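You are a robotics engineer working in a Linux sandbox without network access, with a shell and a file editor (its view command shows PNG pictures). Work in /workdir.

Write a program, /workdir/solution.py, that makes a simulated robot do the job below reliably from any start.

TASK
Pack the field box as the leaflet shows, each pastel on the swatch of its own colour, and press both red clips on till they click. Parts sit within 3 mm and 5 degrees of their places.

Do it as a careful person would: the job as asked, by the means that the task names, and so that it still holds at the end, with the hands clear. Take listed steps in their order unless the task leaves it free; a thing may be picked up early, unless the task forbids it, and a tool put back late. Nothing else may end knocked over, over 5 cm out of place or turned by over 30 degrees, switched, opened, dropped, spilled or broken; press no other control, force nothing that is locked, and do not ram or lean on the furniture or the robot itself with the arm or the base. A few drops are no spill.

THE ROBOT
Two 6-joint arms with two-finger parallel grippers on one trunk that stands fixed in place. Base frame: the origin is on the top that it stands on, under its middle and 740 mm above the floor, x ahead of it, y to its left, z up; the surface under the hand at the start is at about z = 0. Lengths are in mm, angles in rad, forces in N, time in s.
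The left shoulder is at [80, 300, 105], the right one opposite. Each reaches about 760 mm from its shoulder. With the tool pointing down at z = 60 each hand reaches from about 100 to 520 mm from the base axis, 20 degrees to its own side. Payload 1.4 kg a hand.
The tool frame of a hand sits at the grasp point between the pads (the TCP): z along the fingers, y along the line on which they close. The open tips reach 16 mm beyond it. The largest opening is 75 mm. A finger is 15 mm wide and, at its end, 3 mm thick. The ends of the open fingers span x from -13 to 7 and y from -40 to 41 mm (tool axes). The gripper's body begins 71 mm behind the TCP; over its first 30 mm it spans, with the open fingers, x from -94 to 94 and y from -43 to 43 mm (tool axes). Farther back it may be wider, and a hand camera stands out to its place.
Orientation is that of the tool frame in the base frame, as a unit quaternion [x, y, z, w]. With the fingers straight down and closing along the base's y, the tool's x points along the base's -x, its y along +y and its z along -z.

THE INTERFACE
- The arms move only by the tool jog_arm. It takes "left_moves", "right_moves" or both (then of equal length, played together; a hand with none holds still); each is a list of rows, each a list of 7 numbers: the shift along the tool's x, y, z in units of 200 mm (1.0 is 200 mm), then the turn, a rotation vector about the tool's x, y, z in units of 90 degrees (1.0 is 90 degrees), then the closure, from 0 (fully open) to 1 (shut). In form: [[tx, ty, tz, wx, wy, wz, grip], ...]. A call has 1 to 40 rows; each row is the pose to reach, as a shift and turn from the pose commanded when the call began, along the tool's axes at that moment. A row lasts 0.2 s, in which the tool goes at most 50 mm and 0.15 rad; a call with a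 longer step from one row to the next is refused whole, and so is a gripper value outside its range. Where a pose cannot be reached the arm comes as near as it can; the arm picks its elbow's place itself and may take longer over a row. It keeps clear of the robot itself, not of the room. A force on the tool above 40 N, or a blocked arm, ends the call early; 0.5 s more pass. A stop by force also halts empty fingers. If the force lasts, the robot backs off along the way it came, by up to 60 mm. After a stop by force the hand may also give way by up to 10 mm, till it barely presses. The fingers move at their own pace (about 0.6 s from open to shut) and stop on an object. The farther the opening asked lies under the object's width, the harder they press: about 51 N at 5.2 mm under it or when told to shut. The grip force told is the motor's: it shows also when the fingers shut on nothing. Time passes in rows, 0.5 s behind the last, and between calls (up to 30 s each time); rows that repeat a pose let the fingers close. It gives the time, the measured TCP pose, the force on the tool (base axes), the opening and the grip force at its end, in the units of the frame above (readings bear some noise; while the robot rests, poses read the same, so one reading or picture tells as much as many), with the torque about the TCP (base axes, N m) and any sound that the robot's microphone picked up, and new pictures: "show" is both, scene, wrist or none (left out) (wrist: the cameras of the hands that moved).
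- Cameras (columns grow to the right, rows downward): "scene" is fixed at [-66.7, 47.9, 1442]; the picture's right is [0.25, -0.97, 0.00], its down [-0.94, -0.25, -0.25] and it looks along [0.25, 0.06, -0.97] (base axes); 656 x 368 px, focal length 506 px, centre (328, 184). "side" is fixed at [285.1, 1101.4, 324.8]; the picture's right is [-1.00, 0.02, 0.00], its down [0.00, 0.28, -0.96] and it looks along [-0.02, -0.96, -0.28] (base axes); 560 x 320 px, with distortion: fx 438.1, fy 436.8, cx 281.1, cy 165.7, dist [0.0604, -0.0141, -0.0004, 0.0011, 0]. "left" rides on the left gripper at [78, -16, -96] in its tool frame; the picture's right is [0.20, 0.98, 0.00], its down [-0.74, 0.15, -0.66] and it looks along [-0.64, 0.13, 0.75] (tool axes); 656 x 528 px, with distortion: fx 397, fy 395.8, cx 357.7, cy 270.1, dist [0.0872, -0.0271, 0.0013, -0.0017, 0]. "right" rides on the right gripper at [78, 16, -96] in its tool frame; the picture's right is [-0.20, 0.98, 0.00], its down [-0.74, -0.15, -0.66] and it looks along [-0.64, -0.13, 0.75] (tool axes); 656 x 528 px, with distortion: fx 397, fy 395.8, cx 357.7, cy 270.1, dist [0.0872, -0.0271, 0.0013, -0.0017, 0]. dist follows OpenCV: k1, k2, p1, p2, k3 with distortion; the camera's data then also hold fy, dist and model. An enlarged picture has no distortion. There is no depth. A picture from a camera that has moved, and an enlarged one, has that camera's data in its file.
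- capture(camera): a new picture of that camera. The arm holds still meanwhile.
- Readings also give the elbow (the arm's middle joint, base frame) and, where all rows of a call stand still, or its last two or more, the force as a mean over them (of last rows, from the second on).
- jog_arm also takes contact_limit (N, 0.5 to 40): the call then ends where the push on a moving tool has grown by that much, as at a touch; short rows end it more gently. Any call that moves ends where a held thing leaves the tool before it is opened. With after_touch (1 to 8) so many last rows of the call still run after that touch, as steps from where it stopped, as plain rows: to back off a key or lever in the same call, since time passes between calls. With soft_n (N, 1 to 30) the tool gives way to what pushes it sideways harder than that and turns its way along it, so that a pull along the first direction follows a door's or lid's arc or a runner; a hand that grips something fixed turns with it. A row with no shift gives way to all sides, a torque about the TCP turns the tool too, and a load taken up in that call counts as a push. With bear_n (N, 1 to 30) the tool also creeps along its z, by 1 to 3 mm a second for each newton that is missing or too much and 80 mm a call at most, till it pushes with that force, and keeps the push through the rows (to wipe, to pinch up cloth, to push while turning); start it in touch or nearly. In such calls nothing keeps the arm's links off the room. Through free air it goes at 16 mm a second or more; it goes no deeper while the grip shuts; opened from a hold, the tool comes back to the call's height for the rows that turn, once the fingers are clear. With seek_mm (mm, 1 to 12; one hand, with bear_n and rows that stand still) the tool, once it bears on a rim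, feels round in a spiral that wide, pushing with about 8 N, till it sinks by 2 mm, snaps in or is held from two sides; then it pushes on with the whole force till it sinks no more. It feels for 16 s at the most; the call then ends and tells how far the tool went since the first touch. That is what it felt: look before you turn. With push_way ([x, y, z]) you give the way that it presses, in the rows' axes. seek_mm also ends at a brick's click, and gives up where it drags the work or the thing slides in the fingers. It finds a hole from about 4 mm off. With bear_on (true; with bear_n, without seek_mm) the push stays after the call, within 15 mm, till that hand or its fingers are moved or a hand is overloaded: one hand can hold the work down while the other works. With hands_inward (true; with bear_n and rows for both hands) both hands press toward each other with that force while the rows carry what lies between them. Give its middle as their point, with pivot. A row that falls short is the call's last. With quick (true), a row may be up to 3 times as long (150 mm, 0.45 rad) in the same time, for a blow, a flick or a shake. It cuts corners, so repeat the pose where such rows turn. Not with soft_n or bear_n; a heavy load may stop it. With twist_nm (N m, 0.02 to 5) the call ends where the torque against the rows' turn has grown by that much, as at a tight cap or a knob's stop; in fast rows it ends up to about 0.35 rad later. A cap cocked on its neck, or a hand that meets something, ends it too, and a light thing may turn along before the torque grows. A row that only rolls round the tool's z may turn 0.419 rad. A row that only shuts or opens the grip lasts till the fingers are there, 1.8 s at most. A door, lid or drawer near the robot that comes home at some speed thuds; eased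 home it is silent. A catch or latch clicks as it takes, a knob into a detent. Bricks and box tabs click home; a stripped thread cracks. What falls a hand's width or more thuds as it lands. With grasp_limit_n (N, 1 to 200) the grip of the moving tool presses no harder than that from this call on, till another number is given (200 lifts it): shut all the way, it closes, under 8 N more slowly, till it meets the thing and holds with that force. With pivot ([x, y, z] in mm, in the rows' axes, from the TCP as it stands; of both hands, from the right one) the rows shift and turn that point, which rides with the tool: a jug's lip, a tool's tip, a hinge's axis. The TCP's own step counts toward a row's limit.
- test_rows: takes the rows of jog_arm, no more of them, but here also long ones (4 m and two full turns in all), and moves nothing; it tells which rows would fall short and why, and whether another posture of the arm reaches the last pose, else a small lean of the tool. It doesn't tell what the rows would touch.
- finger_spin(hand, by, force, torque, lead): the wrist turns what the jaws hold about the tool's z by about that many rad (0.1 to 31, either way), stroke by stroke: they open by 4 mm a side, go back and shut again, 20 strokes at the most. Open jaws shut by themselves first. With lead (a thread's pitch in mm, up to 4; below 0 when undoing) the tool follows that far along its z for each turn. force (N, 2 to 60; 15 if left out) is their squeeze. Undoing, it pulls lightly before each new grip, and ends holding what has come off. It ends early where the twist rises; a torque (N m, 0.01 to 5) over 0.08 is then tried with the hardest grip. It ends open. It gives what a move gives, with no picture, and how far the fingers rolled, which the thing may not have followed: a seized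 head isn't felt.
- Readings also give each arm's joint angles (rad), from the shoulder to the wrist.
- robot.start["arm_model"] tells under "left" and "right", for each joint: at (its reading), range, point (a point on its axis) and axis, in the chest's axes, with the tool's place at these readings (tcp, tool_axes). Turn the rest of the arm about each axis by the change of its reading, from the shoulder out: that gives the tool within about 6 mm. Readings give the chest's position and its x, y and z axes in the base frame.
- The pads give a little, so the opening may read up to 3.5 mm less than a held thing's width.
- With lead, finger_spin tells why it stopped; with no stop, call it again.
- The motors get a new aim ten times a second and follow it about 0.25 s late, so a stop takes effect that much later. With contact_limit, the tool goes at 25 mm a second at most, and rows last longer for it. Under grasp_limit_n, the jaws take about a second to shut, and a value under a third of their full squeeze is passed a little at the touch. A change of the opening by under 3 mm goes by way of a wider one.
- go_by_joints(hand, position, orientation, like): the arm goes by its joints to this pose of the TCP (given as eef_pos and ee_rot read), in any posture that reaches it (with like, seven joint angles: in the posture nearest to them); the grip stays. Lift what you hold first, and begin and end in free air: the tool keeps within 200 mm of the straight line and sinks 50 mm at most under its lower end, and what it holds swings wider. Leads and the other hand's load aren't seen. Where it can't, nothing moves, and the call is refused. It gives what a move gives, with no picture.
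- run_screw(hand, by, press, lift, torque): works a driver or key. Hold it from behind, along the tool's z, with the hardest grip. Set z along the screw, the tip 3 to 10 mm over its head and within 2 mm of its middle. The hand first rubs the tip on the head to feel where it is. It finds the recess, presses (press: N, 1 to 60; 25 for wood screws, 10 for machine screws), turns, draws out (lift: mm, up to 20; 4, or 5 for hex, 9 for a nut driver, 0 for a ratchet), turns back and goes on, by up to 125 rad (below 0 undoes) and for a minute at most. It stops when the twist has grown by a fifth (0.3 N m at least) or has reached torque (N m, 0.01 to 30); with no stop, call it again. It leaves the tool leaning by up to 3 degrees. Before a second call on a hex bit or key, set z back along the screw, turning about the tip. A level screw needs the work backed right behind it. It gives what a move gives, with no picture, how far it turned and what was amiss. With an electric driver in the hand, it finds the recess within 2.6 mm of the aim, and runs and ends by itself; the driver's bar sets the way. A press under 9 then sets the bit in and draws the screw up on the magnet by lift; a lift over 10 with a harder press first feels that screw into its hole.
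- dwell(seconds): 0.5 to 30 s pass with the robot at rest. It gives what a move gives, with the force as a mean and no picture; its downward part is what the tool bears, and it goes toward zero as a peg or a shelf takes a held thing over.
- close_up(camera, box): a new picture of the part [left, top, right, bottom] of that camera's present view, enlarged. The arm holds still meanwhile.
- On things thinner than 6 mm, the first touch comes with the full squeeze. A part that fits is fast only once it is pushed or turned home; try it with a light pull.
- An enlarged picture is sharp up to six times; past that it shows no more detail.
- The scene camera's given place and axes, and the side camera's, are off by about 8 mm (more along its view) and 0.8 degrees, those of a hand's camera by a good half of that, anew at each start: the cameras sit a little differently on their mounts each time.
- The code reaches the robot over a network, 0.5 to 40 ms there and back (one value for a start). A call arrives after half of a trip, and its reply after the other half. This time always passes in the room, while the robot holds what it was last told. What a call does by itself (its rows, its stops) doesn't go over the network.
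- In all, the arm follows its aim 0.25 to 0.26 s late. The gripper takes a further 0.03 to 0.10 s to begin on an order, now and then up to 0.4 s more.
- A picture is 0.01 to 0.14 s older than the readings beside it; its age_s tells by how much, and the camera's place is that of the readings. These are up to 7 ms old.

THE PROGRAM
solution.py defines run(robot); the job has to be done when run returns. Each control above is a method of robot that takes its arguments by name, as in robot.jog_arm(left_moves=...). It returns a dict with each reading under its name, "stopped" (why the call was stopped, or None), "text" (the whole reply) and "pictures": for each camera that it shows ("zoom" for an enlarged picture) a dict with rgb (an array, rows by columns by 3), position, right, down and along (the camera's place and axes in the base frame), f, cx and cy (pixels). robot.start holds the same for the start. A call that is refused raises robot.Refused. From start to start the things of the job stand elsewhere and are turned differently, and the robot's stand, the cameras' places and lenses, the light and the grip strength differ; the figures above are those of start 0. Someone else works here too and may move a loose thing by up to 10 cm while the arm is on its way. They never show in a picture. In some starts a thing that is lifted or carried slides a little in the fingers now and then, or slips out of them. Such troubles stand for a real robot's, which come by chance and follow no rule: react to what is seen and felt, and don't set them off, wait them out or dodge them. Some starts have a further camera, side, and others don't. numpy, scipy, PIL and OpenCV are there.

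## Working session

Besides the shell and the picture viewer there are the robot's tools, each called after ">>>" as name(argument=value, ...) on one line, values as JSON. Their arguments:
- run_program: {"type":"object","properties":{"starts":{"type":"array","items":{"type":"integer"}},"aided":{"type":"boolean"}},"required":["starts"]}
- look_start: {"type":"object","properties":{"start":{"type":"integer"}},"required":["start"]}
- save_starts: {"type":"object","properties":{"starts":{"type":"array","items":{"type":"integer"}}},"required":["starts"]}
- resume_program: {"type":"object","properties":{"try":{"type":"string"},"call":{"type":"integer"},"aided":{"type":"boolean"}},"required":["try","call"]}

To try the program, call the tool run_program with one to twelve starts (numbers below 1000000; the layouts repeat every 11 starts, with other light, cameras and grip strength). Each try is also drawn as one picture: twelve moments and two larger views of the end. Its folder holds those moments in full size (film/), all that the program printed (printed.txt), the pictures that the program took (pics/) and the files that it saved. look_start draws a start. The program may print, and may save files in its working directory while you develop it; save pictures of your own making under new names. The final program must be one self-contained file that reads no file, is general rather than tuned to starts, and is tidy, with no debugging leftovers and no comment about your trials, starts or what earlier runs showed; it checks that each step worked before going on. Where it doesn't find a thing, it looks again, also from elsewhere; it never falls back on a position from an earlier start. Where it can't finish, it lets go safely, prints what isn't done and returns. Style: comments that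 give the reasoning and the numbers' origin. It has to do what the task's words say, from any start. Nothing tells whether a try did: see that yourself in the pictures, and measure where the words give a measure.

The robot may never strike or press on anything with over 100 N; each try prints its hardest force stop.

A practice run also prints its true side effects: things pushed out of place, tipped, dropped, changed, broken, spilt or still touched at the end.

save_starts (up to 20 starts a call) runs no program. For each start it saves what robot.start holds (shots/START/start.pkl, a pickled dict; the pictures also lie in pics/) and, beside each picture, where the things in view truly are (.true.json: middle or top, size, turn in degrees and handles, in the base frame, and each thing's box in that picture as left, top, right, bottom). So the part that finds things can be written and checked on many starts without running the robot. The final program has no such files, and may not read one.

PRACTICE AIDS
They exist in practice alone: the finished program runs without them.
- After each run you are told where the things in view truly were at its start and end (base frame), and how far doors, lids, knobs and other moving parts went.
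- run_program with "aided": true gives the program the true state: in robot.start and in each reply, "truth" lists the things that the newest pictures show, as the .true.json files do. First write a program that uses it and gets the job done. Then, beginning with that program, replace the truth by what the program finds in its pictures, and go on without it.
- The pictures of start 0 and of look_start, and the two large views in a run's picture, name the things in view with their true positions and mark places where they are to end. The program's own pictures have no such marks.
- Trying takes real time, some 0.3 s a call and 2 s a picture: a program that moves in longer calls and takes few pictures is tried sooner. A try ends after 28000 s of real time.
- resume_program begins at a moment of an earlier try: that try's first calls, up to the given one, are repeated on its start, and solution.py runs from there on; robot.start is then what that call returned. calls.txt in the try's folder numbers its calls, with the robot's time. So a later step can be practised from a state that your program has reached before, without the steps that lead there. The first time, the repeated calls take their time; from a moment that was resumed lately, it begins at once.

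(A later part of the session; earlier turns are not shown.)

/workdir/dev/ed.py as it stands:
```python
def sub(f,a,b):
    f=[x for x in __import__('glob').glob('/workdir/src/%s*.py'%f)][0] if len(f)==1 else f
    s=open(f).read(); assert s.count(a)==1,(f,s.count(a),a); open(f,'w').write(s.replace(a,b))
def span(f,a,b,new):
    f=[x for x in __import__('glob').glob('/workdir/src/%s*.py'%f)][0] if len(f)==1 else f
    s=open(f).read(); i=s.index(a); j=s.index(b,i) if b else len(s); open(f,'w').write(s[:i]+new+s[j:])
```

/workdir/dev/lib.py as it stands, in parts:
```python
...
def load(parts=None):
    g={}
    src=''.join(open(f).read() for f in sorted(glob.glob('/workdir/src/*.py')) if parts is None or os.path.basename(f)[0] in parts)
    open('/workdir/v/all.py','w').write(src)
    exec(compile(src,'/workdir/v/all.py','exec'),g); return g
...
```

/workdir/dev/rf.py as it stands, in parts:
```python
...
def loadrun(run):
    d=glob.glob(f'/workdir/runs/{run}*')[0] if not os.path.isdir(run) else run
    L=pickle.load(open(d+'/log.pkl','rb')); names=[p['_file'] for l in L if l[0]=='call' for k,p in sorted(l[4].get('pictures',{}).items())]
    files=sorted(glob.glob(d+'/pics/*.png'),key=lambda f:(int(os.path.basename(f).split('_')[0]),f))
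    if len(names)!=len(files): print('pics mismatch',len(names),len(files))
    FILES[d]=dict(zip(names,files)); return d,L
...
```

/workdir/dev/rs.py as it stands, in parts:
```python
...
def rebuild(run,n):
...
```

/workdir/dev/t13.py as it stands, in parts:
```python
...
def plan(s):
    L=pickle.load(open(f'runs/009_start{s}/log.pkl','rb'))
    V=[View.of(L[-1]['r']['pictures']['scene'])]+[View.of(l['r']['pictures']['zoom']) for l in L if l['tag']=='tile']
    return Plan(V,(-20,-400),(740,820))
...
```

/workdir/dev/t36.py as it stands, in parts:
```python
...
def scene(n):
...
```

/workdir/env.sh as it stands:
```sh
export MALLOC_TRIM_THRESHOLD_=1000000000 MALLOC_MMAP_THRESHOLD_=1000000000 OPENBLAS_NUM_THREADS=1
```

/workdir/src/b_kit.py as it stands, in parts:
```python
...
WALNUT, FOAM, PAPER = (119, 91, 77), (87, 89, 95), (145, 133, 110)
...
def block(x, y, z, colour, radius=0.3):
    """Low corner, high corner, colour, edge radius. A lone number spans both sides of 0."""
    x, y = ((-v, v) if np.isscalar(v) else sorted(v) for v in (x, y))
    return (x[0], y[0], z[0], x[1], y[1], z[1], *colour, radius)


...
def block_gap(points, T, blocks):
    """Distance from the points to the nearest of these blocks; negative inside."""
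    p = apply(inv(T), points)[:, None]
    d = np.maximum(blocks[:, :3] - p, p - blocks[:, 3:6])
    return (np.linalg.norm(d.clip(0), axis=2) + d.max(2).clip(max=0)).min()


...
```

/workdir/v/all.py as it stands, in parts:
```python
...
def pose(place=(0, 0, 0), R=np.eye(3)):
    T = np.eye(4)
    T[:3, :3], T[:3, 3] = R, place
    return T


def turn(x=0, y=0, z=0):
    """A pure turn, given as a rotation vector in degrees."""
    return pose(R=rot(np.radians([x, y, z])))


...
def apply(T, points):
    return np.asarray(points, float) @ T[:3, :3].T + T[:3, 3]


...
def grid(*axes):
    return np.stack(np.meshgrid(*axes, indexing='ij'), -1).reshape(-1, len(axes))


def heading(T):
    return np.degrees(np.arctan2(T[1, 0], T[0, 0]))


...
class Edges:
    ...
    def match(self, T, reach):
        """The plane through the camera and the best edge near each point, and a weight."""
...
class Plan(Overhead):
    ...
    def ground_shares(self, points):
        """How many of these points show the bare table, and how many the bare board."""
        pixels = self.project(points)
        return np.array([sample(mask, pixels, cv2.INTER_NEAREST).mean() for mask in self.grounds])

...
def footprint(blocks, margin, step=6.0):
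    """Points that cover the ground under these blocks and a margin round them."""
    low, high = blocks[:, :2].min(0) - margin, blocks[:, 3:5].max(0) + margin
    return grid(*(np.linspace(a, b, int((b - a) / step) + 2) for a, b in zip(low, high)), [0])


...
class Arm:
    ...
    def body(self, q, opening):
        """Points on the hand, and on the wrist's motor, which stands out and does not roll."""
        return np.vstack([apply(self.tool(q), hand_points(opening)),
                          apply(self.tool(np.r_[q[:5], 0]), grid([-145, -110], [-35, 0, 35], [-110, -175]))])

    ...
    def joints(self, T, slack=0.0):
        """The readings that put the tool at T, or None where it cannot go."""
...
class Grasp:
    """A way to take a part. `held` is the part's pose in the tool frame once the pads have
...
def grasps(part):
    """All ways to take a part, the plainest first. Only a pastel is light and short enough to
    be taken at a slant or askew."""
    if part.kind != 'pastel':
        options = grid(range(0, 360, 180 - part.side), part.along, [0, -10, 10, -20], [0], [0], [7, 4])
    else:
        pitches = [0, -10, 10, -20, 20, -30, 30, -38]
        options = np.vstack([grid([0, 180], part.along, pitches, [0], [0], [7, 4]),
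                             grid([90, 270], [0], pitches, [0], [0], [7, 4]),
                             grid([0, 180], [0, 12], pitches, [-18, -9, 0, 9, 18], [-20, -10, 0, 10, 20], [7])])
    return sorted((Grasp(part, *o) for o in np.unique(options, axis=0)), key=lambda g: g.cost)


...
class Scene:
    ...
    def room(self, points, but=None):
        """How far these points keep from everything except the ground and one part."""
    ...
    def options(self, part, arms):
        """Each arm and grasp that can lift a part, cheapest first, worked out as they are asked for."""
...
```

View /workdir/runs/032_start85/film.png

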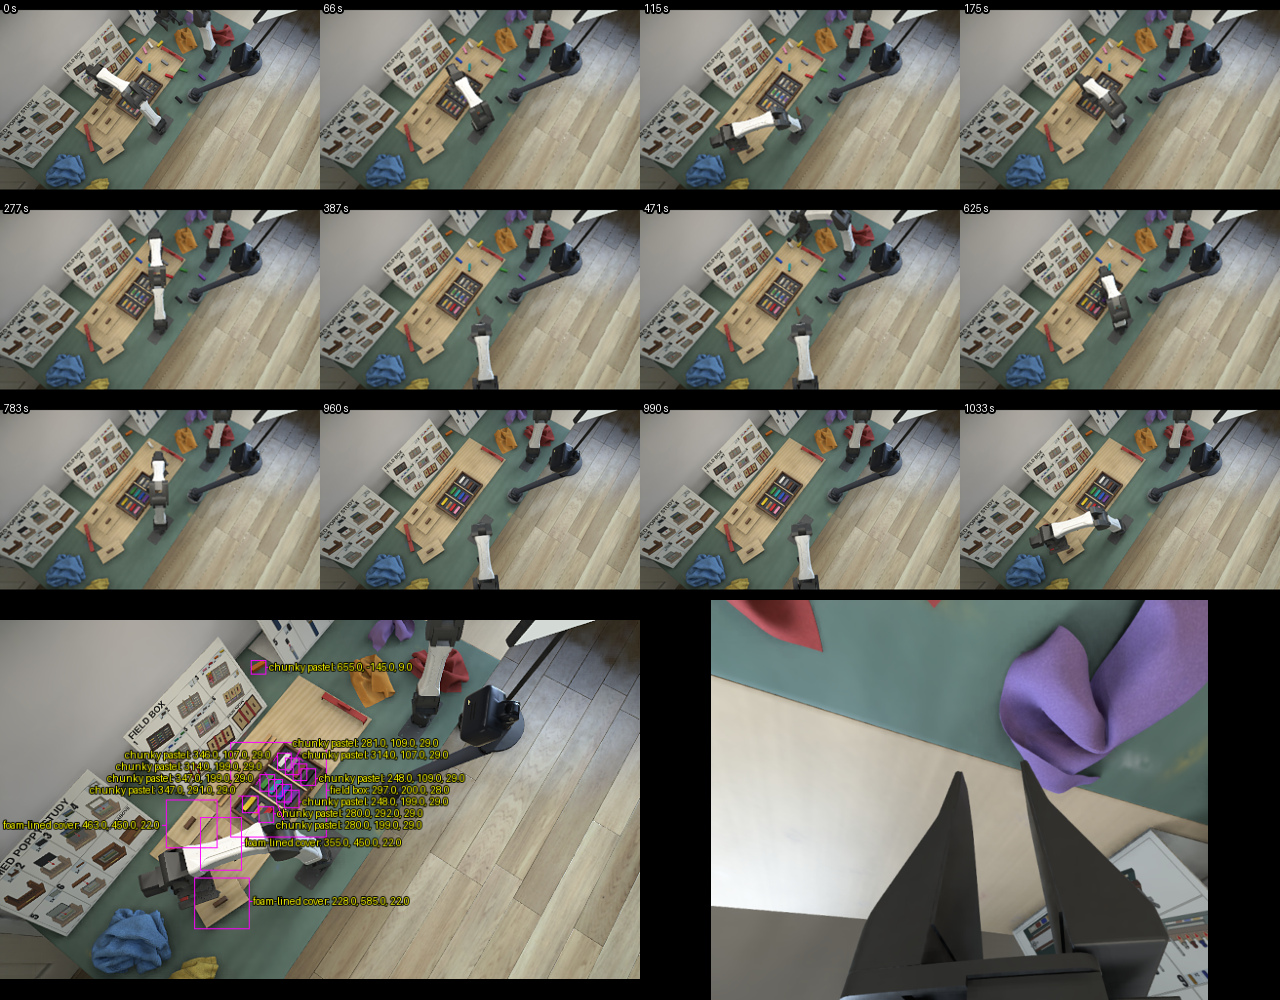

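```bash
cd /workdir/dev; . ../env.sh; ls ../runs/032_start85/*.jpg; sed -n 1,215p ../src/d_find.py
```

```text
../runs/032_start85/plan_013.jpg
../runs/032_start85/plan_042.jpg
../runs/032_start85/plan_134.jpg
../runs/032_start85/plan_142.jpg
../runs/032_start85/plan_150.jpg
../runs/032_start85/plan_158.jpg
../runs/032_start85/plan_340.jpg
../runs/032_start85/plan_348.jpg
../runs/032_start85/plan_356.jpg
../runs/032_start85/plan_364.jpg
# ---------------------------------------------------------------- finding parts anywhere

class Overhead(View):
    """Pictures from one place, joined and turned into a view straight down on a region."""
    LEVEL = 20          # about the height of the parts' tops
    PIXEL = 1.25        # mm; a divider's top is then five pixels wide

    def __init__(self, views, low, high):
        eye = views[0].T[:3, 3]
        size = tuple(int(n) for n in (np.array(high) - low) / self.PIXEL)
        focal = (eye[2] - self.LEVEL) / self.PIXEL
        self.T, self.focal = pose(eye) @ turn(x=180), np.array([focal, focal])
        self.centre = np.array([eye[0] - low[0], high[1] - eye[1]]) / self.PIXEL
        image, valid = np.zeros((size[1], size[0], 3), np.uint8), np.zeros(size[::-1], np.uint8)
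        rays = self.rays([(0, 0), (1, 0), (0, 1)])
        for v in views:
            K = np.array([[v.focal[0], 0, v.centre[0]], [0, v.focal[1], v.centre[1]], [0, 0, 1]])
            H = K @ v.T[:3, :3].T @ np.c_[rays[1] - rays[0], rays[2] - rays[0], rays[0]]
            inner = cv2.erode(v.valid, np.ones((5, 5)), borderValue=0)
            seen = cv2.warpPerspective(inner, H, size, flags=cv2.WARP_INVERSE_MAP) > 0
            patch = cv2.warpPerspective(v.raw, H, size, flags=cv2.WARP_INVERSE_MAP | cv2.INTER_CUBIC)[seen]
            if valid[seen].any():       # exposures differ, which would leave seams
                patch = patch * np.median(((image[seen] + 1.0) / (patch + 1.0))[valid[seen] > 0], 0)
            image[seen], valid[seen] = patch.round().clip(0, 255), 1
        super().__init__(image, self.focal, self.centre, self.T, valid, views[0].gain)
        self.known, self.leaflets = np.zeros_like(valid), np.zeros_like(valid)      # not searched
        # For 16 directions: how clear an edge runs across it at or next to each pixel, 0 to 15.
        gx, gy = (cv2.Sobel(self.image, cv2.CV_32F, *d, scale=1 / 8) for d in ((1, 0), (0, 1)))
        xx, xy, yy = (cv2.transform(a * b, np.ones((1, 3))) for a, b in ((gx, gx), (gx, gy), (gy, gy)))
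        self.across = []
        for angle in np.arange(16) * np.pi / 16:
            c, s = float(np.cos(angle)), float(np.sin(angle))
            power = 3 * (c * c * xx + 2 * c * s * xy + s * s * yy) - 2 * (xx + yy)
            clear = np.sqrt(power.clip(0))
            clear = (16.5 * clear / (clear + 7)).clip(max=15).astype(np.uint8)
            self.across.append(cv2.dilate(clear, np.ones((3, 3))))

    def rule_out(self, T, blocks):
        """Nothing else is to be found where this thing lies."""
        self.hide(T, corners(blocks))
        outline = cv2.convexHull(self.project(apply(T, corners(blocks))).reshape(-1, 2).astype(np.int32))
        cv2.fillConvexPoly(self.known, outline, 1)

    def rectangles(self, top, count, ground=BOARD_TOP / 2):
        """The best places for the top face of this block, as (score, pose) with its part
        standing at that height. An edge behind a known thing counts as half seen."""
        level = top[5] + ground
        half = (top[3:5] - top[9] / 3) * self.focal[0] / (self.T[2, 3] - level)
        pad = int(np.hypot(*half)) + 2
        maps = [np.pad(np.where(self.known, 8, m), pad) for m in self.across]
        rows, columns = self.valid.shape
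        best, which = np.zeros((rows, columns), np.uint16), np.zeros((rows, columns), np.uint8)
        angles = np.linspace(0, np.pi, int(min(half[0], 70) * 1.2), endpoint=False)
        for index, angle in enumerate(angles):
            axes = np.array([[np.cos(angle), np.sin(angle)], [-np.sin(angle), np.cos(angle)]])
            pairs = []
            for k in (0, 1):
                edge = maps[int(round(angle / np.pi * 16) + 8 * k) % 16]
                sides = []
                for sign in (-1, 1):
                    total = np.zeros((rows, columns), np.uint8)
                    for t in np.linspace(-1, 1, 8) * max(half[1 - k] - 3, 0.5):
                        u, v = np.round(pad + sign * half[k] * axes[k] + t * axes[1 - k]).astype(int)
                        total += edge[v:v + rows, u:u + columns]
                    sides.append(total)
                pairs.append(cv2.multiply(*sides, scale=1 / 60))
            score = cv2.multiply(*pairs, dtype=cv2.CV_16U)
            which = cv2.max(which, cv2.compare(score, best, cv2.CMP_GT) & index)
            best = cv2.max(best, score)
        best[cv2.erode(self.leaflets | self.known, np.ones((7, 7))) > 0] = 0
        found = []
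        for _ in range(count):
            _, score, _, (u, v) = cv2.minMaxLoc(best)
            cv2.circle(best, (u, v), int(min(half[1], 12)) + 3, 0, -1)
            place = self.on_level((u, v), level) - [0, 0, top[5]]
            found.append(((score / 240 ** 2) ** 0.25, pose(place) @ turn(z=-np.degrees(angles[which[v, u]]))))
        return found


class Plan(Overhead):
    """The scene camera's view of the table, which also tells free ground from clutter."""

    def __init__(self, views, low, high):
        super().__init__(views, low, high)
        self.grounds = self.bare_ground()
        for _ in range(3):
            self.level_tint()
            self.grounds = self.bare_ground()
        if self.grounds[1].any():       # the board serves as the colour reference
            self.image *= np.float32(BOARD / np.median(self.image[self.grounds[1] > 0], 0)).clip(0.6, 1.6)
        self.stands = []        # pose and blocks of the leaflets and of the wall behind them
        self.find_leaflets()

    def bare_ground(self):
        """Masks of table and board, by their tints, which shadows change little. They are among
        the three commonest within the arms' easy reach, with the grey of robot and foam; the
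        board's is the least blue of those that are not far rarer than the second."""
        smooth = cv2.blur(self.image, (3, 3)) + 3
        tint = (smooth[..., :2] / smooth.sum(2, keepdims=True) * 200).astype(np.uint8)
        rest = (self.valid > 0) & (smooth[..., 1] > 35)
        reach = int(self.project((500, 0, self.LEVEL))[0])
        kinds = []
        for _ in range(3):
            counts = cv2.calcHist([tint[:, :reach]], [0, 1], rest[:, :reach].astype(np.uint8), [200, 200], [0, 200] * 2)
            peak = np.array(cv2.minMaxLoc(cv2.GaussianBlur(counts, (0, 0), 1))[3][::-1])
            mask = rest & (np.linalg.norm((tint - peak.astype(np.float32)) / [6, 3.5], axis=2) < 1)
            kinds.append((mask[:, :reach].sum(), peak.sum(), mask.astype(np.uint8)))
            rest = rest & ~mask
        kinds.sort(key=lambda k: -k[0])
        board = max((k for k in kinds if k[0] >= 0.4 * kinds[1][0]), key=lambda k: k[1])
        return [next(k for k in kinds if k is not board)[2], board[2]]

    def level_tint(self):
        """A lamp from one side tints the table unevenly. Each ground is of one colour, so what
        differs from that, averaged over some 80 mm, is the light's and is divided out."""
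        def shrunk(image):
            return cv2.resize(np.float32(image), None, fx=1 / 8, fy=1 / 8, interpolation=cv2.INTER_AREA)
        logs = np.log(shrunk(self.image) + 3)
        tint, sums = logs - logs.mean(2, keepdims=True), np.zeros((*logs.shape[:2], 4), np.float32)
        for mask in self.grounds:
            bare = shrunk(mask) > 0.9
            bare[:, int(self.project((520, 0, self.LEVEL))[0] / 8):] = False      # leaflets stand there
            if bare.any():
                sums[bare] = np.c_[tint[bare] - np.median(tint[bare], 0), np.ones(bare.sum())]
        sums = cv2.GaussianBlur(sums, (0, 0), 10 / self.PIXEL)
        self.image /= cv2.resize(np.exp(sums[..., :3] / (sums[..., 3:] + 1e-3)), self.valid.shape[::-1])

    def find_leaflets(self):
        """A leaflet is a big patch of white beyond the board (x = 520) and the parked arms, with
        holes where its pictures are. It is 300 mm high and leans back by 33 degrees from its
        lower edge, toward a wall."""
        white = self.image.min(2) > np.maximum(0.82 * self.image.max(2), 112)
        white = cv2.morphologyEx(white & ~(self.grounds[0] | self.grounds[1]), cv2.MORPH_OPEN, np.ones((3, 3)))
        outlines = cv2.findContours(cv2.dilate(white, np.ones((3, 3))), cv2.RETR_EXTERNAL, cv2.CHAIN_APPROX_SIMPLE)[0]
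        for hull in map(cv2.convexHull, outlines):
            if cv2.contourArea(hull) > 5000 and self.on_level(hull.mean((0, 1)), 0)[0] > 520:
                cv2.fillConvexPoly(self.leaflets, hull, 1)
                outline = self.on_level(cv2.approxPolyDP(hull, 6, True)[:, 0], 0)
                foot = outline[outline[:, 0] < outline[:, 0].min() + 25]
                T = pose((foot[:, 0].mean(), 0, 0))
                sheet = block((0, 150), (foot[:, 1].min(), foot[:, 1].max()), (0, 300), PAPER)
                self.stands += [(T @ turn(y=33), np.array([sheet])),
                                (T, np.array([block((175, 400), 2000, (0, 1000), PAPER)]))]

    def ground_shares(self, points):
        """How many of these points show the bare table, and how many the bare board."""
        pixels = self.project(points)
        return np.array([sample(mask, pixels, cv2.INTER_NEAREST).mean() for mask in self.grounds])

    def even(self, points):
        """Whether no edge runs through these points."""
        pixels = self.project(points)
        return (np.max([sample(m, pixels, cv2.INTER_NEAREST) for m in self.across[::2]], 0) > 7).mean() < 0.04

    def grounded(self, T, blocks):
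        """T moved along the line of sight to the height of the ground round the part."""
        table, board = self.ground_shares(apply(T, ring(blocks))) + 0.01
        sight = T[:3, 3] - self.T[:3, 3]
        return pose(sight * (BOARD_TOP * board / (table + board) - T[2, 3]) / sight[2]) @ T

    def map_clutter(self):
        """Note how far it is to the big things that are neither ground nor known."""
        other = self.valid & ~(self.grounds[0] | self.grounds[1] | cv2.dilate(self.known, np.ones((5, 5))))
        other = cv2.morphologyEx(other & ~self.leaflets, cv2.MORPH_CLOSE, np.ones((5, 5)))
        other = cv2.morphologyEx(other, cv2.MORPH_OPEN, np.ones((29, 29)))      # stains are smaller
        self.clutter = cv2.distanceTransform((other == 0).astype(np.uint8), cv2.DIST_L2, 3) * self.PIXEL

    def clutter_gap(self, points):
        """How far points keep from the leaflets and from that clutter: cloths, 45 mm high."""
        pixels = self.project(points * [1, 1, 0]).clip(0, np.array(self.valid.shape[::-1]) - 1.01)
        return min([np.maximum(sample(self.clutter, pixels), points[:, 2] - 45).min()]
                   + [block_gap(points, T, blocks) for T, blocks in self.stands])


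def colour_at(view, T, x, y, z):
    """The median colour on a patch of a part, or None where it is hidden."""
    points = apply(T, grid(x, y, [z]))
    points = points[view.sees(points)]
    return np.median(view.colours(view.project(points)), 0) if len(points) > 3 else None


def swatch_colours(view, box):
    return [colour_at(view, box, np.linspace(x - 13, x + 13, 9), [y - 3, y, y + 3], SWATCH) for x, y in POCKETS]


def colour_distance(seen, colour):
    """In deviations. Sun and shade change the brightness by some 13 %, the tint by some 5 %."""
    sheen = 15 + 0.3 * np.max(colour, -1, keepdims=True)      # swamps a strong colour's weak channels
    d = np.log(seen + sheen) - np.log(colour + sheen)
    level = d.mean(-1, keepdims=True)
    return np.sqrt((((d - level) / 0.05) ** 2).sum(-1) + (level[..., 0] / 0.13) ** 2)


def surface(view, T, blocks):
    """Points spread over the box that are in view, and the colours that they should show."""
    points = grid(np.arange(-150, 151, 5.3), np.arange(-90, 91, 4.1), [FOAM_TOP])
    points = points[view.sees(apply(T, points), 3)]
    which, colours = cast(blocks, apply(inv(T), view.T[:3, 3]), points)
    return apply(T, points[which >= 0]), colours[which >= 0]


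def camera_gain(view, T):
    """By how much a camera shows the empty box's foam and walls brighter, per colour."""
    points, colours = surface(view, T, BOX)
    plain = (colours == FOAM).all(1) | (colours == WALNUT).all(1)
    return view.gain * np.median(view.colours(view.project(points[plain])) / colours[plain], 0)


def colour_misfit(seen, colours):
    """The share of many points whose tint or relative brightness is wrong, from logarithms."""
    level = (seen - colours).mean(-1, keepdims=True)
    tint = (((seen - colours - level) / 0.2) ** 2).sum(-1, keepdims=True)
    return (tint + ((level - np.median(level, -2, keepdims=True)) / 0.5) ** 2).clip(max=1).mean((-2, -1))
```

```bash
cd /workdir; python3 - <<'E'
import cv2,glob
f=sorted(glob.glob('runs/032_start85/plan_*.jpg'))[-1]; a=cv2.imread(f); print(a.shape)
b=cv2.imread(sorted(glob.glob('runs/032_start85/film/*'))[-3]); print(b.shape, sorted(glob.glob('runs/032_start85/film/*')))
cv2.imwrite('v/r.png',a)
E
```

```text
(720, 1472, 3)
(400, 640, 3) ['runs/032_start85/film/00_0s.png', 'runs/032_start85/film/01_66s.png', 'runs/032_start85/film/02_115s.png', 'runs/032_start85/film/03_175s.png', 'runs/032_start85/film/04_277s.png', 'runs/032_start85/film/05_387s.png', 'runs/032_start85/film/06_471s.png', 'runs/032_start85/film/07_625s.png', 'runs/032_start85/film/08_783s.png', 'runs/032_start85/film/09_960s.png', 'runs/032_start85/film/10_990s.png', 'runs/032_start85/film/11_1033s.png']
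```

View /workdir/v/r.png

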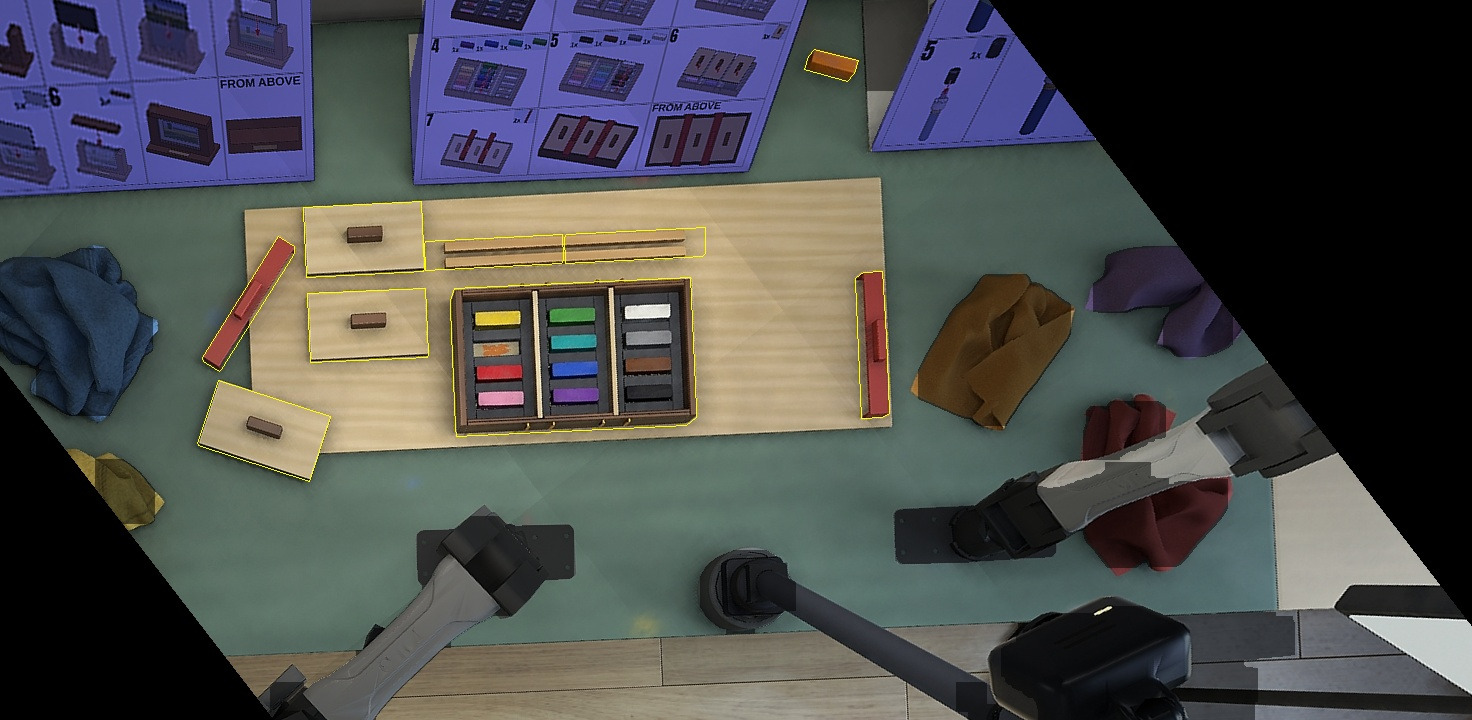

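```bash
cd /workdir/dev; . ../env.sh; cat > t84.py <<'E'
from rs import *
d,L=loadrun('032_start85')
n=[l[1] for l in L if l[0]=='survey'][-1]
j,by=rebuild('032_start85',n)
for T,b in j.plan.stands: print(T[:3,3].round(),b[0,:6].round())
E
python3 t84.py; ls ../shots | head -3; python3 - <<'E'
import json,glob
for s in (1009,):
    pass
import os
for d in sorted(glob.glob('/workdir/shots/*')):
    s=int(os.path.basename(d))
    if s%11==8:
        f=glob.glob(d+'/pics/*scene.true.json')
        if f:
            J=json.load(open(f[0])); J=J if isinstance(J,list) else J.get('things',J)
            for t in J:
                if 'pastel' not in str(t.get('name')): print(s,{k:v for k,v in t.items() if k!='box'})
            break
E
```

```text
[567.   0.   0.] [   0. -449.    0.  150. -180.  300.]
[567.   0.   0.] [  175. -2000.     0.   400.  2000.  1000.]
[526.   0.   0.] [  0. -23.   0. 150. 401. 300.]
[526.   0.   0.] [  175. -2000.     0.   400.  2000.  1000.]
[516.   0.   0.] [  0. 527.   0. 150. 848. 300.]
[516.   0.   0.] [  175. -2000.     0.   400.  2000.  1000.]
0
1
10
1009 {'name': 'field box', 'centre': [297.0, 200.0, 28.0], 'size': [288.0, 176.0, 40.0], 'yaw': -90.0, 'tilt': 0, 'foot_top_z': [8.0, 48.0]}
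1009 {'name': 'foam-lined cover', 'centre': [228.0, 585.0, 22.0], 'size': [84.0, 148.0, 28.0], 'yaw': 159.0, 'tilt': 0, 'foot_top_z': [8.0, 36.0]}
1009 {'name': 'foam-lined cover', 'centre': [355.0, 450.0, 22.0], 'size': [84.0, 148.0, 28.0], 'yaw': 0.0, 'tilt': 0, 'foot_top_z': [8.0, 36.0]}
1009 {'name': 'foam-lined cover', 'centre': [463.0, 450.0, 22.0], 'size': [84.0, 148.0, 28.0], 'yaw': 0.0, 'tilt': 0, 'foot_top_z': [8.0, 36.0]}
```

```bash
cd /workdir/dev; . ../env.sh; sed -n 134,156p ../src/b_kit.py; grep -n "pastel" ../src/b_kit.py; cat > t85.py <<'E'
from rs import *
d,L=loadrun('032_start85')
n=[l[1] for l in L if l[0]=='survey'][-1]
j,by=rebuild('032_start85',n); p=by['orange pastel']; a=j.arms[1]
res=[]
for o in np.vstack([grid([0,180],[-18,-12,0,12,18],[-45,-38,-30,-20,-10,0,10,20,30,38,45],[-27,-18,-9,0,9,18,27],[-40,-30,-20,-10,0,10,20,30,40],[4]),grid([90,270],[0],[-45,-42,-38,-30],[-18,-9,0,9,18],[-30,-20,-10,0,10,20,30],[4])]):
    gr=Grasp(p,*o); T=p.T@gr.reach; q=a.joints(T,.03)
    if q is None: continue
    pts=a.body(q,gr.opening); s=[block_gap(pts,*s) for s in j.plan.stands]
    res.append((min(s[0],s[2]),o,round(pts[:,2].min()),np.round(s),q))
print(len(res))
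for r in sorted(res,key=lambda r:-r[0])[:25]: print('%.0f'%r[0],*r[1:])
print('side 90')
for r in sorted([r for r in res if r[1][0]%180],key=lambda r:-r[0])[:10]: print('%.0f'%r[0],*r[1:])
E
python3 t85.py; grep -il leaflet ../shots/*/pics/*.true.json | head -3
```

```text
# The outline of a finger as its camera sees it, from the root over the tip and back along the
# fin: tool x, distance outward from the pad, tool z.
FINGER = np.array([
    (7, 25, -53), (7, 7.9, -13.3), (7, 2.6, 14), (3.1, 2.4, 15.8), (-0.3, 0, 16), (-3.3, 0, 15.3),
    (-6.6, 0, 13.5), (-11.2, 0, 7.1), (-16.1, 0, 2.6), (-20.7, 0.35, -3.3), (-25.6, 0.55, -9),
    (-32, 1.2, -13.6), (-36, 1.3, -20), (-40.7, 1.65, -26), (-46.4, 2, -31.8)])


def finger(points, side, opening):
    return (np.asarray(points, float) + [0, opening / 2, 0]) * [1, side, 1]


def hand_points(opening):
    """Points on the hand's underside, closer together toward the fingertips."""
    slices = [(15.5, -3, 4, 2.6), (13, -7, 7, 3), (7, -11, 7, 4.2), (2.5, -16, 7, 5), (-3, -21, 7, 6),
              (-9, -26, 7, 7), (-14, -32, 7, 8.2), (-20, -36, 7, 11), (-26, -41, 7, 13.5),
              (-32, -47, 7, 16), (-39, -66, 7, 19), (-46, -85, 7, 22), (-55, -90, 7, 25)]
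    side = np.vstack([grid(np.linspace(a, b, int((b - a) / 7) + 2), [0, thick], [z]) for z, a, b, thick in slices])
    body = grid(np.linspace(-96, 20, 9), np.linspace(-45, 45, 7), [-68, -105])
    camera = grid([62, 78, 94], [-30, -15, 0, 15, 30], [-80, -112])
    return np.vstack([finger(side, -1, opening), finger(side, 1, opening), body, camera])


54:def pastel_blocks(colour):
97:KINDS = 'divider', 'pastel', 'cover', 'clip'     # the leaflet's four steps
104:    # A divider is held off its middle so that the camera sees one end. A pastel is held by its
108:            + [Part('pastel', f'{name} pastel', pastel_blocks(colour), pose((x, y, SWATCH)), 0, 0, 8,
334
10 [ 90   0 -45   9 -10   4] 0 [ 10.  49.  14.   8. 552.  -3.] [ 0.35  1.12  0.66  0.7  -0.44 -0.23]
5 [180   0 -30  27  40   4] -3 [  5.  52.   9.  12. 559.   1.] [ 0.34  0.95  1.02  0.41 -0.2   0.46]
4 [180 -12 -38  27  40   4] -7 [  4.  55.   5.  15. 555.   4.] [ 0.34  0.88  1.23  0.14 -0.14  0.48]
4 [180 -12 -38  18  40   4] 0 [  4.  49.  14.   8. 564.  -3.] [ 0.3   0.94  1.05  0.36 -0.03  0.41]
2 [180 -18 -38  18  40   4] 0 [  2.  47.   8.   7. 558.  -4.] [ 0.31  0.95  1.01  0.38 -0.04  0.4 ]
1 [180   0 -30  27  30   4] -3 [  1.  55.  11.  14. 561.   3.] [ 0.31  0.93  1.04  0.41 -0.09  0.61]
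1 [180 -12 -38   9  40   4] 3 [  1.  36.  23.  -4. 573. -15.] [0.27 1.04 0.79 0.6  0.09 0.35]
0 [180 -18 -38   9  40   4] 3 [  0.  35.  17.  -6. 567. -17.] [0.27 1.06 0.75 0.63 0.08 0.34]
0 [ 90   0 -45  18 -30   4] -5 [  0.  43.   4.   2. 554.  -9.] [ 0.34  1.07  0.76  0.63 -0.3   0.15]
-0 [180  12 -30  27  40   4] -3 [ -0.  56.  20.  15. 570.   4.] [ 0.32  0.91  1.09  0.37 -0.19  0.47]
-0 [180   0 -30  18  40   4] 0 [ -0.  40.  17.  -0. 567. -11.] [ 0.3   1.06  0.75  0.67 -0.08  0.4 ]
-0 [180 -12 -30  27  30   4] -3 [  5.  51.  -0.  11. 550.  -0.] [ 0.33  0.97  0.97  0.45 -0.1   0.6 ]
-1 [ 90   0 -45   9 -20   4] 0 [ -1.  51.  20.  11. 570.  -0.] [ 0.33  1.03  0.83  0.58 -0.3  -0.07]
-1 [ 90   0 -45   0   0   4] 6 [ -1.  43.  23.   3. 560.  -8.] [ 0.34  1.08  0.73  0.67 -0.44 -0.46]
-1 [ 90   0 -45   0 -10   4] 6 [ -1.  52.  35.  11. 580.   0.] [ 0.32  1.    0.9   0.53 -0.31 -0.29]
-1 [180 -18 -38  27  40   4] -7 [  3.  54.  -1.  13. 549.   2.] [ 0.34  0.9   1.2   0.16 -0.15  0.48]
-1 [180   0 -38  27  40   4] -6 [ -1.  59.  16.  18. 567.   7.] [ 0.32  0.85  1.29  0.12 -0.13  0.49]
-1 [ 90   0 -42   0 -10   4] 6 [ -1.  47.  34.   6. 579.  -5.] [ 0.31  1.07  0.74  0.67 -0.29 -0.3 ]
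-2 [180  12 -20  27  10   4] -1 [ -2.  46.  19.   5. 569.  -6.] [ 0.3   1.06  0.73  0.77 -0.03  0.91]
-2 [180  12 -20  27  20   4] -2 [ -2.  46.  14.   5. 564.  -5.] [ 0.31  1.08  0.7   0.76 -0.11  0.75]
-3 [180 -12 -30  27  40   4] -3 [ 13.  49.  -3.   9. 547.  -2.] [ 0.35  0.99  0.94  0.45 -0.21  0.45]
-3 [180   0 -30  27  20   4] -2 [ -3.  56.  16.  15. 566.   5.] [0.29 0.93 1.04 0.44 0.02 0.77]
-4 [180  18 -20  27  30   4] -2 [ -4.  45.  17.   5. 568.  -6.] [ 0.32  1.08  0.7   0.75 -0.19  0.59]
-4 [180   0 -30  18  30   4] 1 [ -4.  40.  18.  -1. 568. -11.] [0.28 1.06 0.74 0.7  0.02 0.56]
-5 [180 -12 -45   9  40   4] 0 [ -5.  47.  30.   6. 580.  -5.] [0.25 0.91 1.1  0.31 0.14 0.35]
side 90
10 [ 90   0 -45   9 -10   4] 0 [ 10.  49.  14.   8. 552.  -3.] [ 0.35  1.12  0.66  0.7  -0.44 -0.23]
0 [ 90   0 -45  18 -30   4] -5 [  0.  43.   4.   2. 554.  -9.] [ 0.34  1.07  0.76  0.63 -0.3   0.15]
-1 [ 90   0 -45   9 -20   4] 0 [ -1.  51.  20.  11. 570.  -0.] [ 0.33  1.03  0.83  0.58 -0.3  -0.07]
-1 [ 90   0 -45   0   0   4] 6 [ -1.  43.  23.   3. 560.  -8.] [ 0.34  1.08  0.73  0.67 -0.44 -0.46]
-1 [ 90   0 -45   0 -10   4] 6 [ -1.  52.  35.  11. 580.   0.] [ 0.32  1.    0.9   0.53 -0.31 -0.29]
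-1 [ 90   0 -42   0 -10   4] 6 [ -1.  47.  34.   6. 579.  -5.] [ 0.31  1.07  0.74  0.67 -0.29 -0.3 ]
-6 [ 90   0 -42   0 -20   4] 6 [ -6.  47.  36.   6. 587.  -5.] [ 0.28  1.01  0.84  0.58 -0.16 -0.15]
-6 [ 90   0 -45   0 -20   4] 6 [ -6.  53.  37.  12. 587.   1.] [ 0.29  0.95  0.99  0.45 -0.17 -0.14]
-8 [ 90   0 -42   9 -30   4] 0 [ -8.  38.  16.  -3. 566. -13.] [ 0.3   1.07  0.72  0.67 -0.17  0.07]
-9 [ 90   0 -45   9 -30   4] 0 [ -9.  43.  17.   2. 568.  -9.] [ 0.3   0.99  0.9   0.52 -0.17  0.08]
```

```bash
cd /workdir/dev; . ../env.sh; cat > t86.py <<'E'
from rs import *
import re
for d in sorted(glob.glob('/workdir/runs/0[23]*')):
    try: T=open(d+'/trace.txt').read().split('\n')
    except: continue
    last={}
    for k,l in enumerate(T):
        m=re.match(r'\[(\d+)\] CHOOSE (.*) (left|right) at \[(.*?)\]',l)
        if m:
            p=np.array(m[4].split(),float)
            if m[2] in last and last[m[2]][1]: print(d[-11:],m[1],m[2],last[m[2]][0],'->',p,'%.0f'%np.linalg.norm(p-last[m[2]][0]))
            last[m[2]]=[p,False]
        m=re.match(r'\[(\d+)\] SETBACK the (.*) is not where it was',l)
        if m and m[2] in last: last[m[2]][1]=True
E
python3 t86.py; ls -d ../runs/03* ../runs/026* | sed 's/.*start//' | awk '{print $1%11}' | sort -n | uniq -c | tr '\n' ' '
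```

```text
026_start38 96 divider 2 [443. 117.   8.] -> [443. 117.   8.] 0
026_start41 70 divider 2 [435. 124.   8.] -> [435. 124.   8.] 0
026_start41 352 purple pastel [  42. -154.    0.] -> [  94. -137.    0.] 55
026_start43 242 divider 2 [517. 315.   6.] -> [517. 315.   6.] 0
026_start43 257 divider 2 [502. 314.   8.] -> [ -50. -608.    5.] 1075
030_start48 81 pink pastel [150. -78.   0.] -> [ 65. -55.   0.] 88
030_start55 208 blue pastel [ 455. -119.    8.] -> [ 409. -143.    8.] 52
031_start46 127 pink pastel [ 173. -128.    2.] -> [  94. -123.    0.] 79
032_start61 191 blue pastel [ 299. -107.    8.] -> [337. -56.   8.] 64
032_start96 88 pink pastel [476. -73.   7.] -> [401. -83.   8.] 76
      3 0       4 1       4 2       3 3       3 4       4 5       5 6       2 7       8 8       2 9       2 10 
```

```bash
cd /workdir/dev; . ../env.sh; cat > t87.py <<'E'
from rs import *
from multiprocessing import Pool
import time
runs={}
for d in sorted(glob.glob('/workdir/runs/03[01]*')): runs[int(d.split('start')[1])%11]=d
for d in sorted(glob.glob('/workdir/runs/026*')): runs.setdefault(int(d.split('start')[1])%11,d)
def one(k):
    d,L=loadrun(runs[k]); n=[l[1] for l in L if l[0]=='state'][0]
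    j,by=rebuild(runs[k],n); rng=np.random.default_rng(k); out=[]; tot=0
    for p in j.parts:
        if p.kind!='pastel' or p.T is None: continue
        T0=p.T.copy(); far=T0[0,3]>440; near=T0[0,3]<170
        if not(far or near): tot+=8; continue
        got=0
        for _ in range(100):
            if got>=8: break
            an,r=rng.uniform(0,6.283),rng.uniform(50,100)
            T=pose((r*np.cos(an),r*np.sin(an),0))@T0; ar=apply(T,footprint(p.blocks,3))
            tb,bd=j.plan.ground_shares(ar)
            if max(tb,bd)<.9 or j.room(ar+[0,0,9],p)<8: continue
            T[2,3]=8*(bd>tb); got+=1; tot+=1; p.T=T
            o=next(j.options(p,j.arms),None)
            if o is None: out.append((k,p.name,T0[:2,3].round(),T[:2,3].round(),round(heading(T))))
        p.T=T0
    return tot,out
with Pool(2) as P:
    R=P.map(one,sorted(runs),1)
print(sum(r[0] for r in R),sum(len(r[1]) for r in R))
for r in R:
    for x in r[1]: print(*x)
E
time timeout 560 python3 t87.py
```

```text
935 11
1 orange pastel [653. -84.] [ 656. -152.] -123
4 teal pastel [603. -99.] [ 676. -106.] -112
4 teal pastel [603. -99.] [ 648. -121.] -112
4 teal pastel [603. -99.] [ 653. -128.] -112
5 green pastel [607. -48.] [671. -53.] -171
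6 red pastel [638. -97.] [684. -42.] -79
6 red pastel [638. -97.] [695. -75.] -79
6 red pastel [638. -97.] [674. -47.] -79
7 green pastel [576. -94.] [ 666. -121.] -67
7 green pastel [576. -94.] [661. -84.] -67
8 orange pastel [601. -86.] [ 648. -124.] -107
real	1m13.754s
user	2m21.479s
sys	0m0.688s
```

```bash
cd /workdir/dev; . ../env.sh; cat > e88.py <<'E'
from ed import *
sub('d','''                sheet = block((0, 150), (foot[:, 1].min(), foot[:, 1].max()), (0, 300), PAPER)
                self.stands += [(T @ turn(y=33), np.array([sheet])),
                                (T, np.array([block((175, 400), 2000, (0, 1000), PAPER)]))]
''','''                ends = np.array([foot[:, 1].min(), foot[:, 1].max()])
                self.stands += [(T @ turn(y=33), np.array([block((0, 150), tuple(ends), (0, 300), PAPER)])),
                                (T, np.array([block((185, 400), tuple(ends + [-250, 250]), (0, 1000), PAPER)]))]
''')
sub('d','''It is 300 mm high and leans back by 33 degrees from its
        lower edge, toward a wall."""''','''It is 300 mm high and leans back by 33 degrees from its
        lower edge, toward a wall some 200 mm behind that."""''')
sub('f','''        pitches = [0, -10, 10, -20, 20, -30, 30, -38]
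        options = np.vstack([grid([0, 180], part.along, pitches, [0], [0], [7, 4]),
                             grid([90, 270], [0], pitches, [0], [0], [7, 4]),
                             grid([0, 180], [0, 12], pitches, [-18, -9, 0, 9, 18], [-20, -10, 0, 10, 20], [7])])
''','''        pitches, twists = [0, -10, 10, -20, 20, -30, 30, -38, -45], [-20, -10, 0, 10, 20]    # at -48 the camera is on the ground
        options = np.vstack([grid([0, 180], part.along, pitches, [0], [0], [7, 4]),
                             grid([90, 270], [0], pitches, [0], [0], [7, 4]),
                             grid([90, 270], [0], pitches[-2:], [-9, 0, 9], twists, [4]),
                             grid([0, 180], [0, 12], pitches, [-18, -9, 0, 9, 18], twists, [7])])
''')
E
cp -r ../src src_032; PYTHONPATH=. python3 e88.py; grep -n "^def block" -A10 ../src/b_kit.py | head -14; sed -n 1,30p lib.py | head -30; sed -i 's/if o is None: out.append((k,p.name,T0\[:2,3\].round(),T\[:2,3\].round(),round(heading(T))))/if o is None or T[0,3]>640: out.append((k,p.name,T0[:2,3].round(),T[:2,3].round(),round(heading(T)),o and (o[1].side,o[1].pitch,round(o[1].cost),why(j,o[0],T@o[1].reach,o[1].opening,p))))/' t87.py; time python3 t87.py
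```

```text
20:def block(x, y, z, colour, radius=0.3):
21-    """Low corner, high corner, colour, edge radius. A lone number spans both sides of 0."""
22-    x, y = ((-v, v) if np.isscalar(v) else sorted(v) for v in (x, y))
23-    return (x[0], y[0], z[0], x[1], y[1], z[1], *colour, radius)
24-
25-
26-def box_blocks():
27-    """The empty box. Its lead-in chamfers (1.5 wide, 3 deep) are modelled as steps."""
28-    blocks = [block(144, 84, (0, FLOOR), WALNUT)]
29-    for s in (-1, 1):
30-        blocks += [block((s * 134.8, s * 144), 84, (FLOOR, RIM - 3), WALNUT),
--
127:def block_gap(points, T, blocks):
128-    """Distance from the points to the nearest of these blocks; negative inside."""
import glob,pickle,json,time,sys,os
def load(parts=None):
    g={}
    src=''.join(open(f).read() for f in sorted(glob.glob('/workdir/src/*.py')) if parts is None or os.path.basename(f)[0] in parts)
    open('/workdir/v/all.py','w').write(src)
    exec(compile(src,'/workdir/v/all.py','exec'),g); return g
import numpy as np, cv2
np.set_printoptions(precision=2,suppress=True,linewidth=170)
def show(g,view,fits,sc=2,img=None):
    if img is None: img=cv2.resize(view.image.clip(0,255).astype(np.uint8)[...,::-1],None,fx=sc,fy=sc,interpolation=cv2.INTER_CUBIC)
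    for f in fits:
        for e in getattr(f,'sets',[]):
            if e.view is not view: continue
            uv=(view.project(g['apply'](f.T,e.points))+.5)*sc-.5
            ok=e.weight*(abs(e.misses(f.T))<0.5+0.7/e.scale)
            for u,o in zip(uv,ok): cv2.circle(img,(int(round(u[0])),int(round(u[1]))),1 if sc>1.5 else 0,(0,255,0) if o>.5 else (0,255,255) if o>0 else (255,0,255),-1)
    return img
937 24
1 orange pastel [653. -84.] [ 643. -151.] -123 (np.int64(90), np.int64(-45), 30, 'clut 9 stands [9, 41, 33, 47, 540, 310] robot 371 things 24 low 0')
1 orange pastel [653. -84.] [ 656. -152.] -123 (np.int64(90), np.int64(-45), 30, 'clut 9 stands [9, 28, 34, 33, 539, 306] robot 384 things 21 low 0')
4 teal pastel [603. -99.] [ 676. -106.] -112 (np.int64(90), np.int64(-45), 27, 'clut 26 stands [29, 29, 26, 29, 549, 308] robot 407 things 65 low 6')
4 teal pastel [603. -99.] [ 648. -121.] -112 (np.int64(90), np.int64(-45), 19, 'clut 12 stands [12, 39, 22, 39, 532, 301] robot 395 things 42 low 6')
4 teal pastel [603. -99.] [ 653. -128.] -112 (np.int64(90), np.int64(-45), 19, 'clut 4 stands [4, 34, 31, 34, 540, 308] robot 397 things 50 low 6')
4 teal pastel [603. -99.] [ 647. -123.] -112 (np.int64(90), np.int64(-45), 19, 'clut 9 stands [9, 41, 25, 41, 535, 305] robot 392 things 42 low 6')
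5 green pastel [607. -48.] [671. -53.] -171 (np.int64(180), np.int64(-45), 23, 'clut 5 stands [60, 49, 5, 39, 526, 283] robot 407 things 3 low 3')
5 green pastel [607. -48.] [669. -85.] -171 (np.int64(180), np.int64(-45), 21, 'clut 11 stands [11, 27, 33, 16, 554, 311] robot 405 things 12 low 6')
5 green pastel [607. -48.] [665. -93.] -171 (np.int64(180), np.int64(-38), 15, 'clut 19 stands [21, 29, 57, 19, 578, 332] robot 391 things 8 low 4')
5 green pastel [607. -48.] [649. -86.] -171 (np.int64(180), np.int64(-38), 13, 'clut 23 stands [30, 34, 47, 23, 568, 323] robot 389 things 7 low 4')
5 green pastel [607. -48.] [ 649. -137.] -171 (np.int64(180), np.int64(-38), 15, 'clut 4 stands [4, 55, 61, 44, 582, 338] robot 367 things 25 low 5')
6 red pastel [638. -97.] [684. -42.] -79 None
6 red pastel [638. -97.] [ 700. -109.] -79 None
6 red pastel [638. -97.] [695. -75.] -79 None
6 red pastel [638. -97.] [674. -47.] -79 None
7 green pastel [576. -94.] [ 660. -138.] -67 (np.int64(90), np.int64(-38), 26, 'clut 5 stands [5, 39, 40, 35, 563, 318] robot 386 things 24 low 1')
7 green pastel [576. -94.] [ 666. -121.] -67 (np.int64(90), np.int64(-45), 24, 'clut 9 stands [9, 36, 41, 31, 563, 322] robot 396 things 15 low 6')
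7 green pastel [576. -94.] [ 662. -145.] -67 (np.int64(90), np.int64(-38), 26, 'clut -2 stands [-2, 38, 47, 33, 570, 325] robot 386 things 22 low 1')
7 green pastel [576. -94.] [ 653. -118.] -67 (np.int64(90), np.int64(-38), 15, 'clut 9 stands [9, 30, 31, 25, 553, 315] robot 384 things 20 low 6')
7 green pastel [576. -94.] [661. -84.] -67 (np.int64(90), np.int64(-45), 21, 'clut 5 stands [36, 33, 5, 29, 527, 291] robot 399 things 19 low 6')
8 orange pastel [601. -86.] [681. -99.] -107 (np.int64(90), np.int64(-45), 30, 'clut 2 stands [2, 45, 24, 8, 573, 328] robot 412 things 23 low 1')
8 orange pastel [601. -86.] [ 648. -124.] -107 (np.int64(90), np.int64(-45), 27, 'clut 7 stands [7, 71, 14, 34, 551, 311] robot 378 things 6 low 1')
8 orange pastel [601. -86.] [ 679. -112.] -107 (np.int64(90), np.int64(-45), 27, 'clut 2 stands [2, 46, 27, 9, 576, 326] robot 407 things 21 low 6')
8 orange pastel [601. -86.] [ 655. -112.] -107 (np.int64(90), np.int64(-45), 21, 'clut 5 stands [5, 59, 11, 22, 547, 305] robot 396 things 6 low 6')
real	1m8.253s
user	2m5.249s
sys	0m0.587s
```

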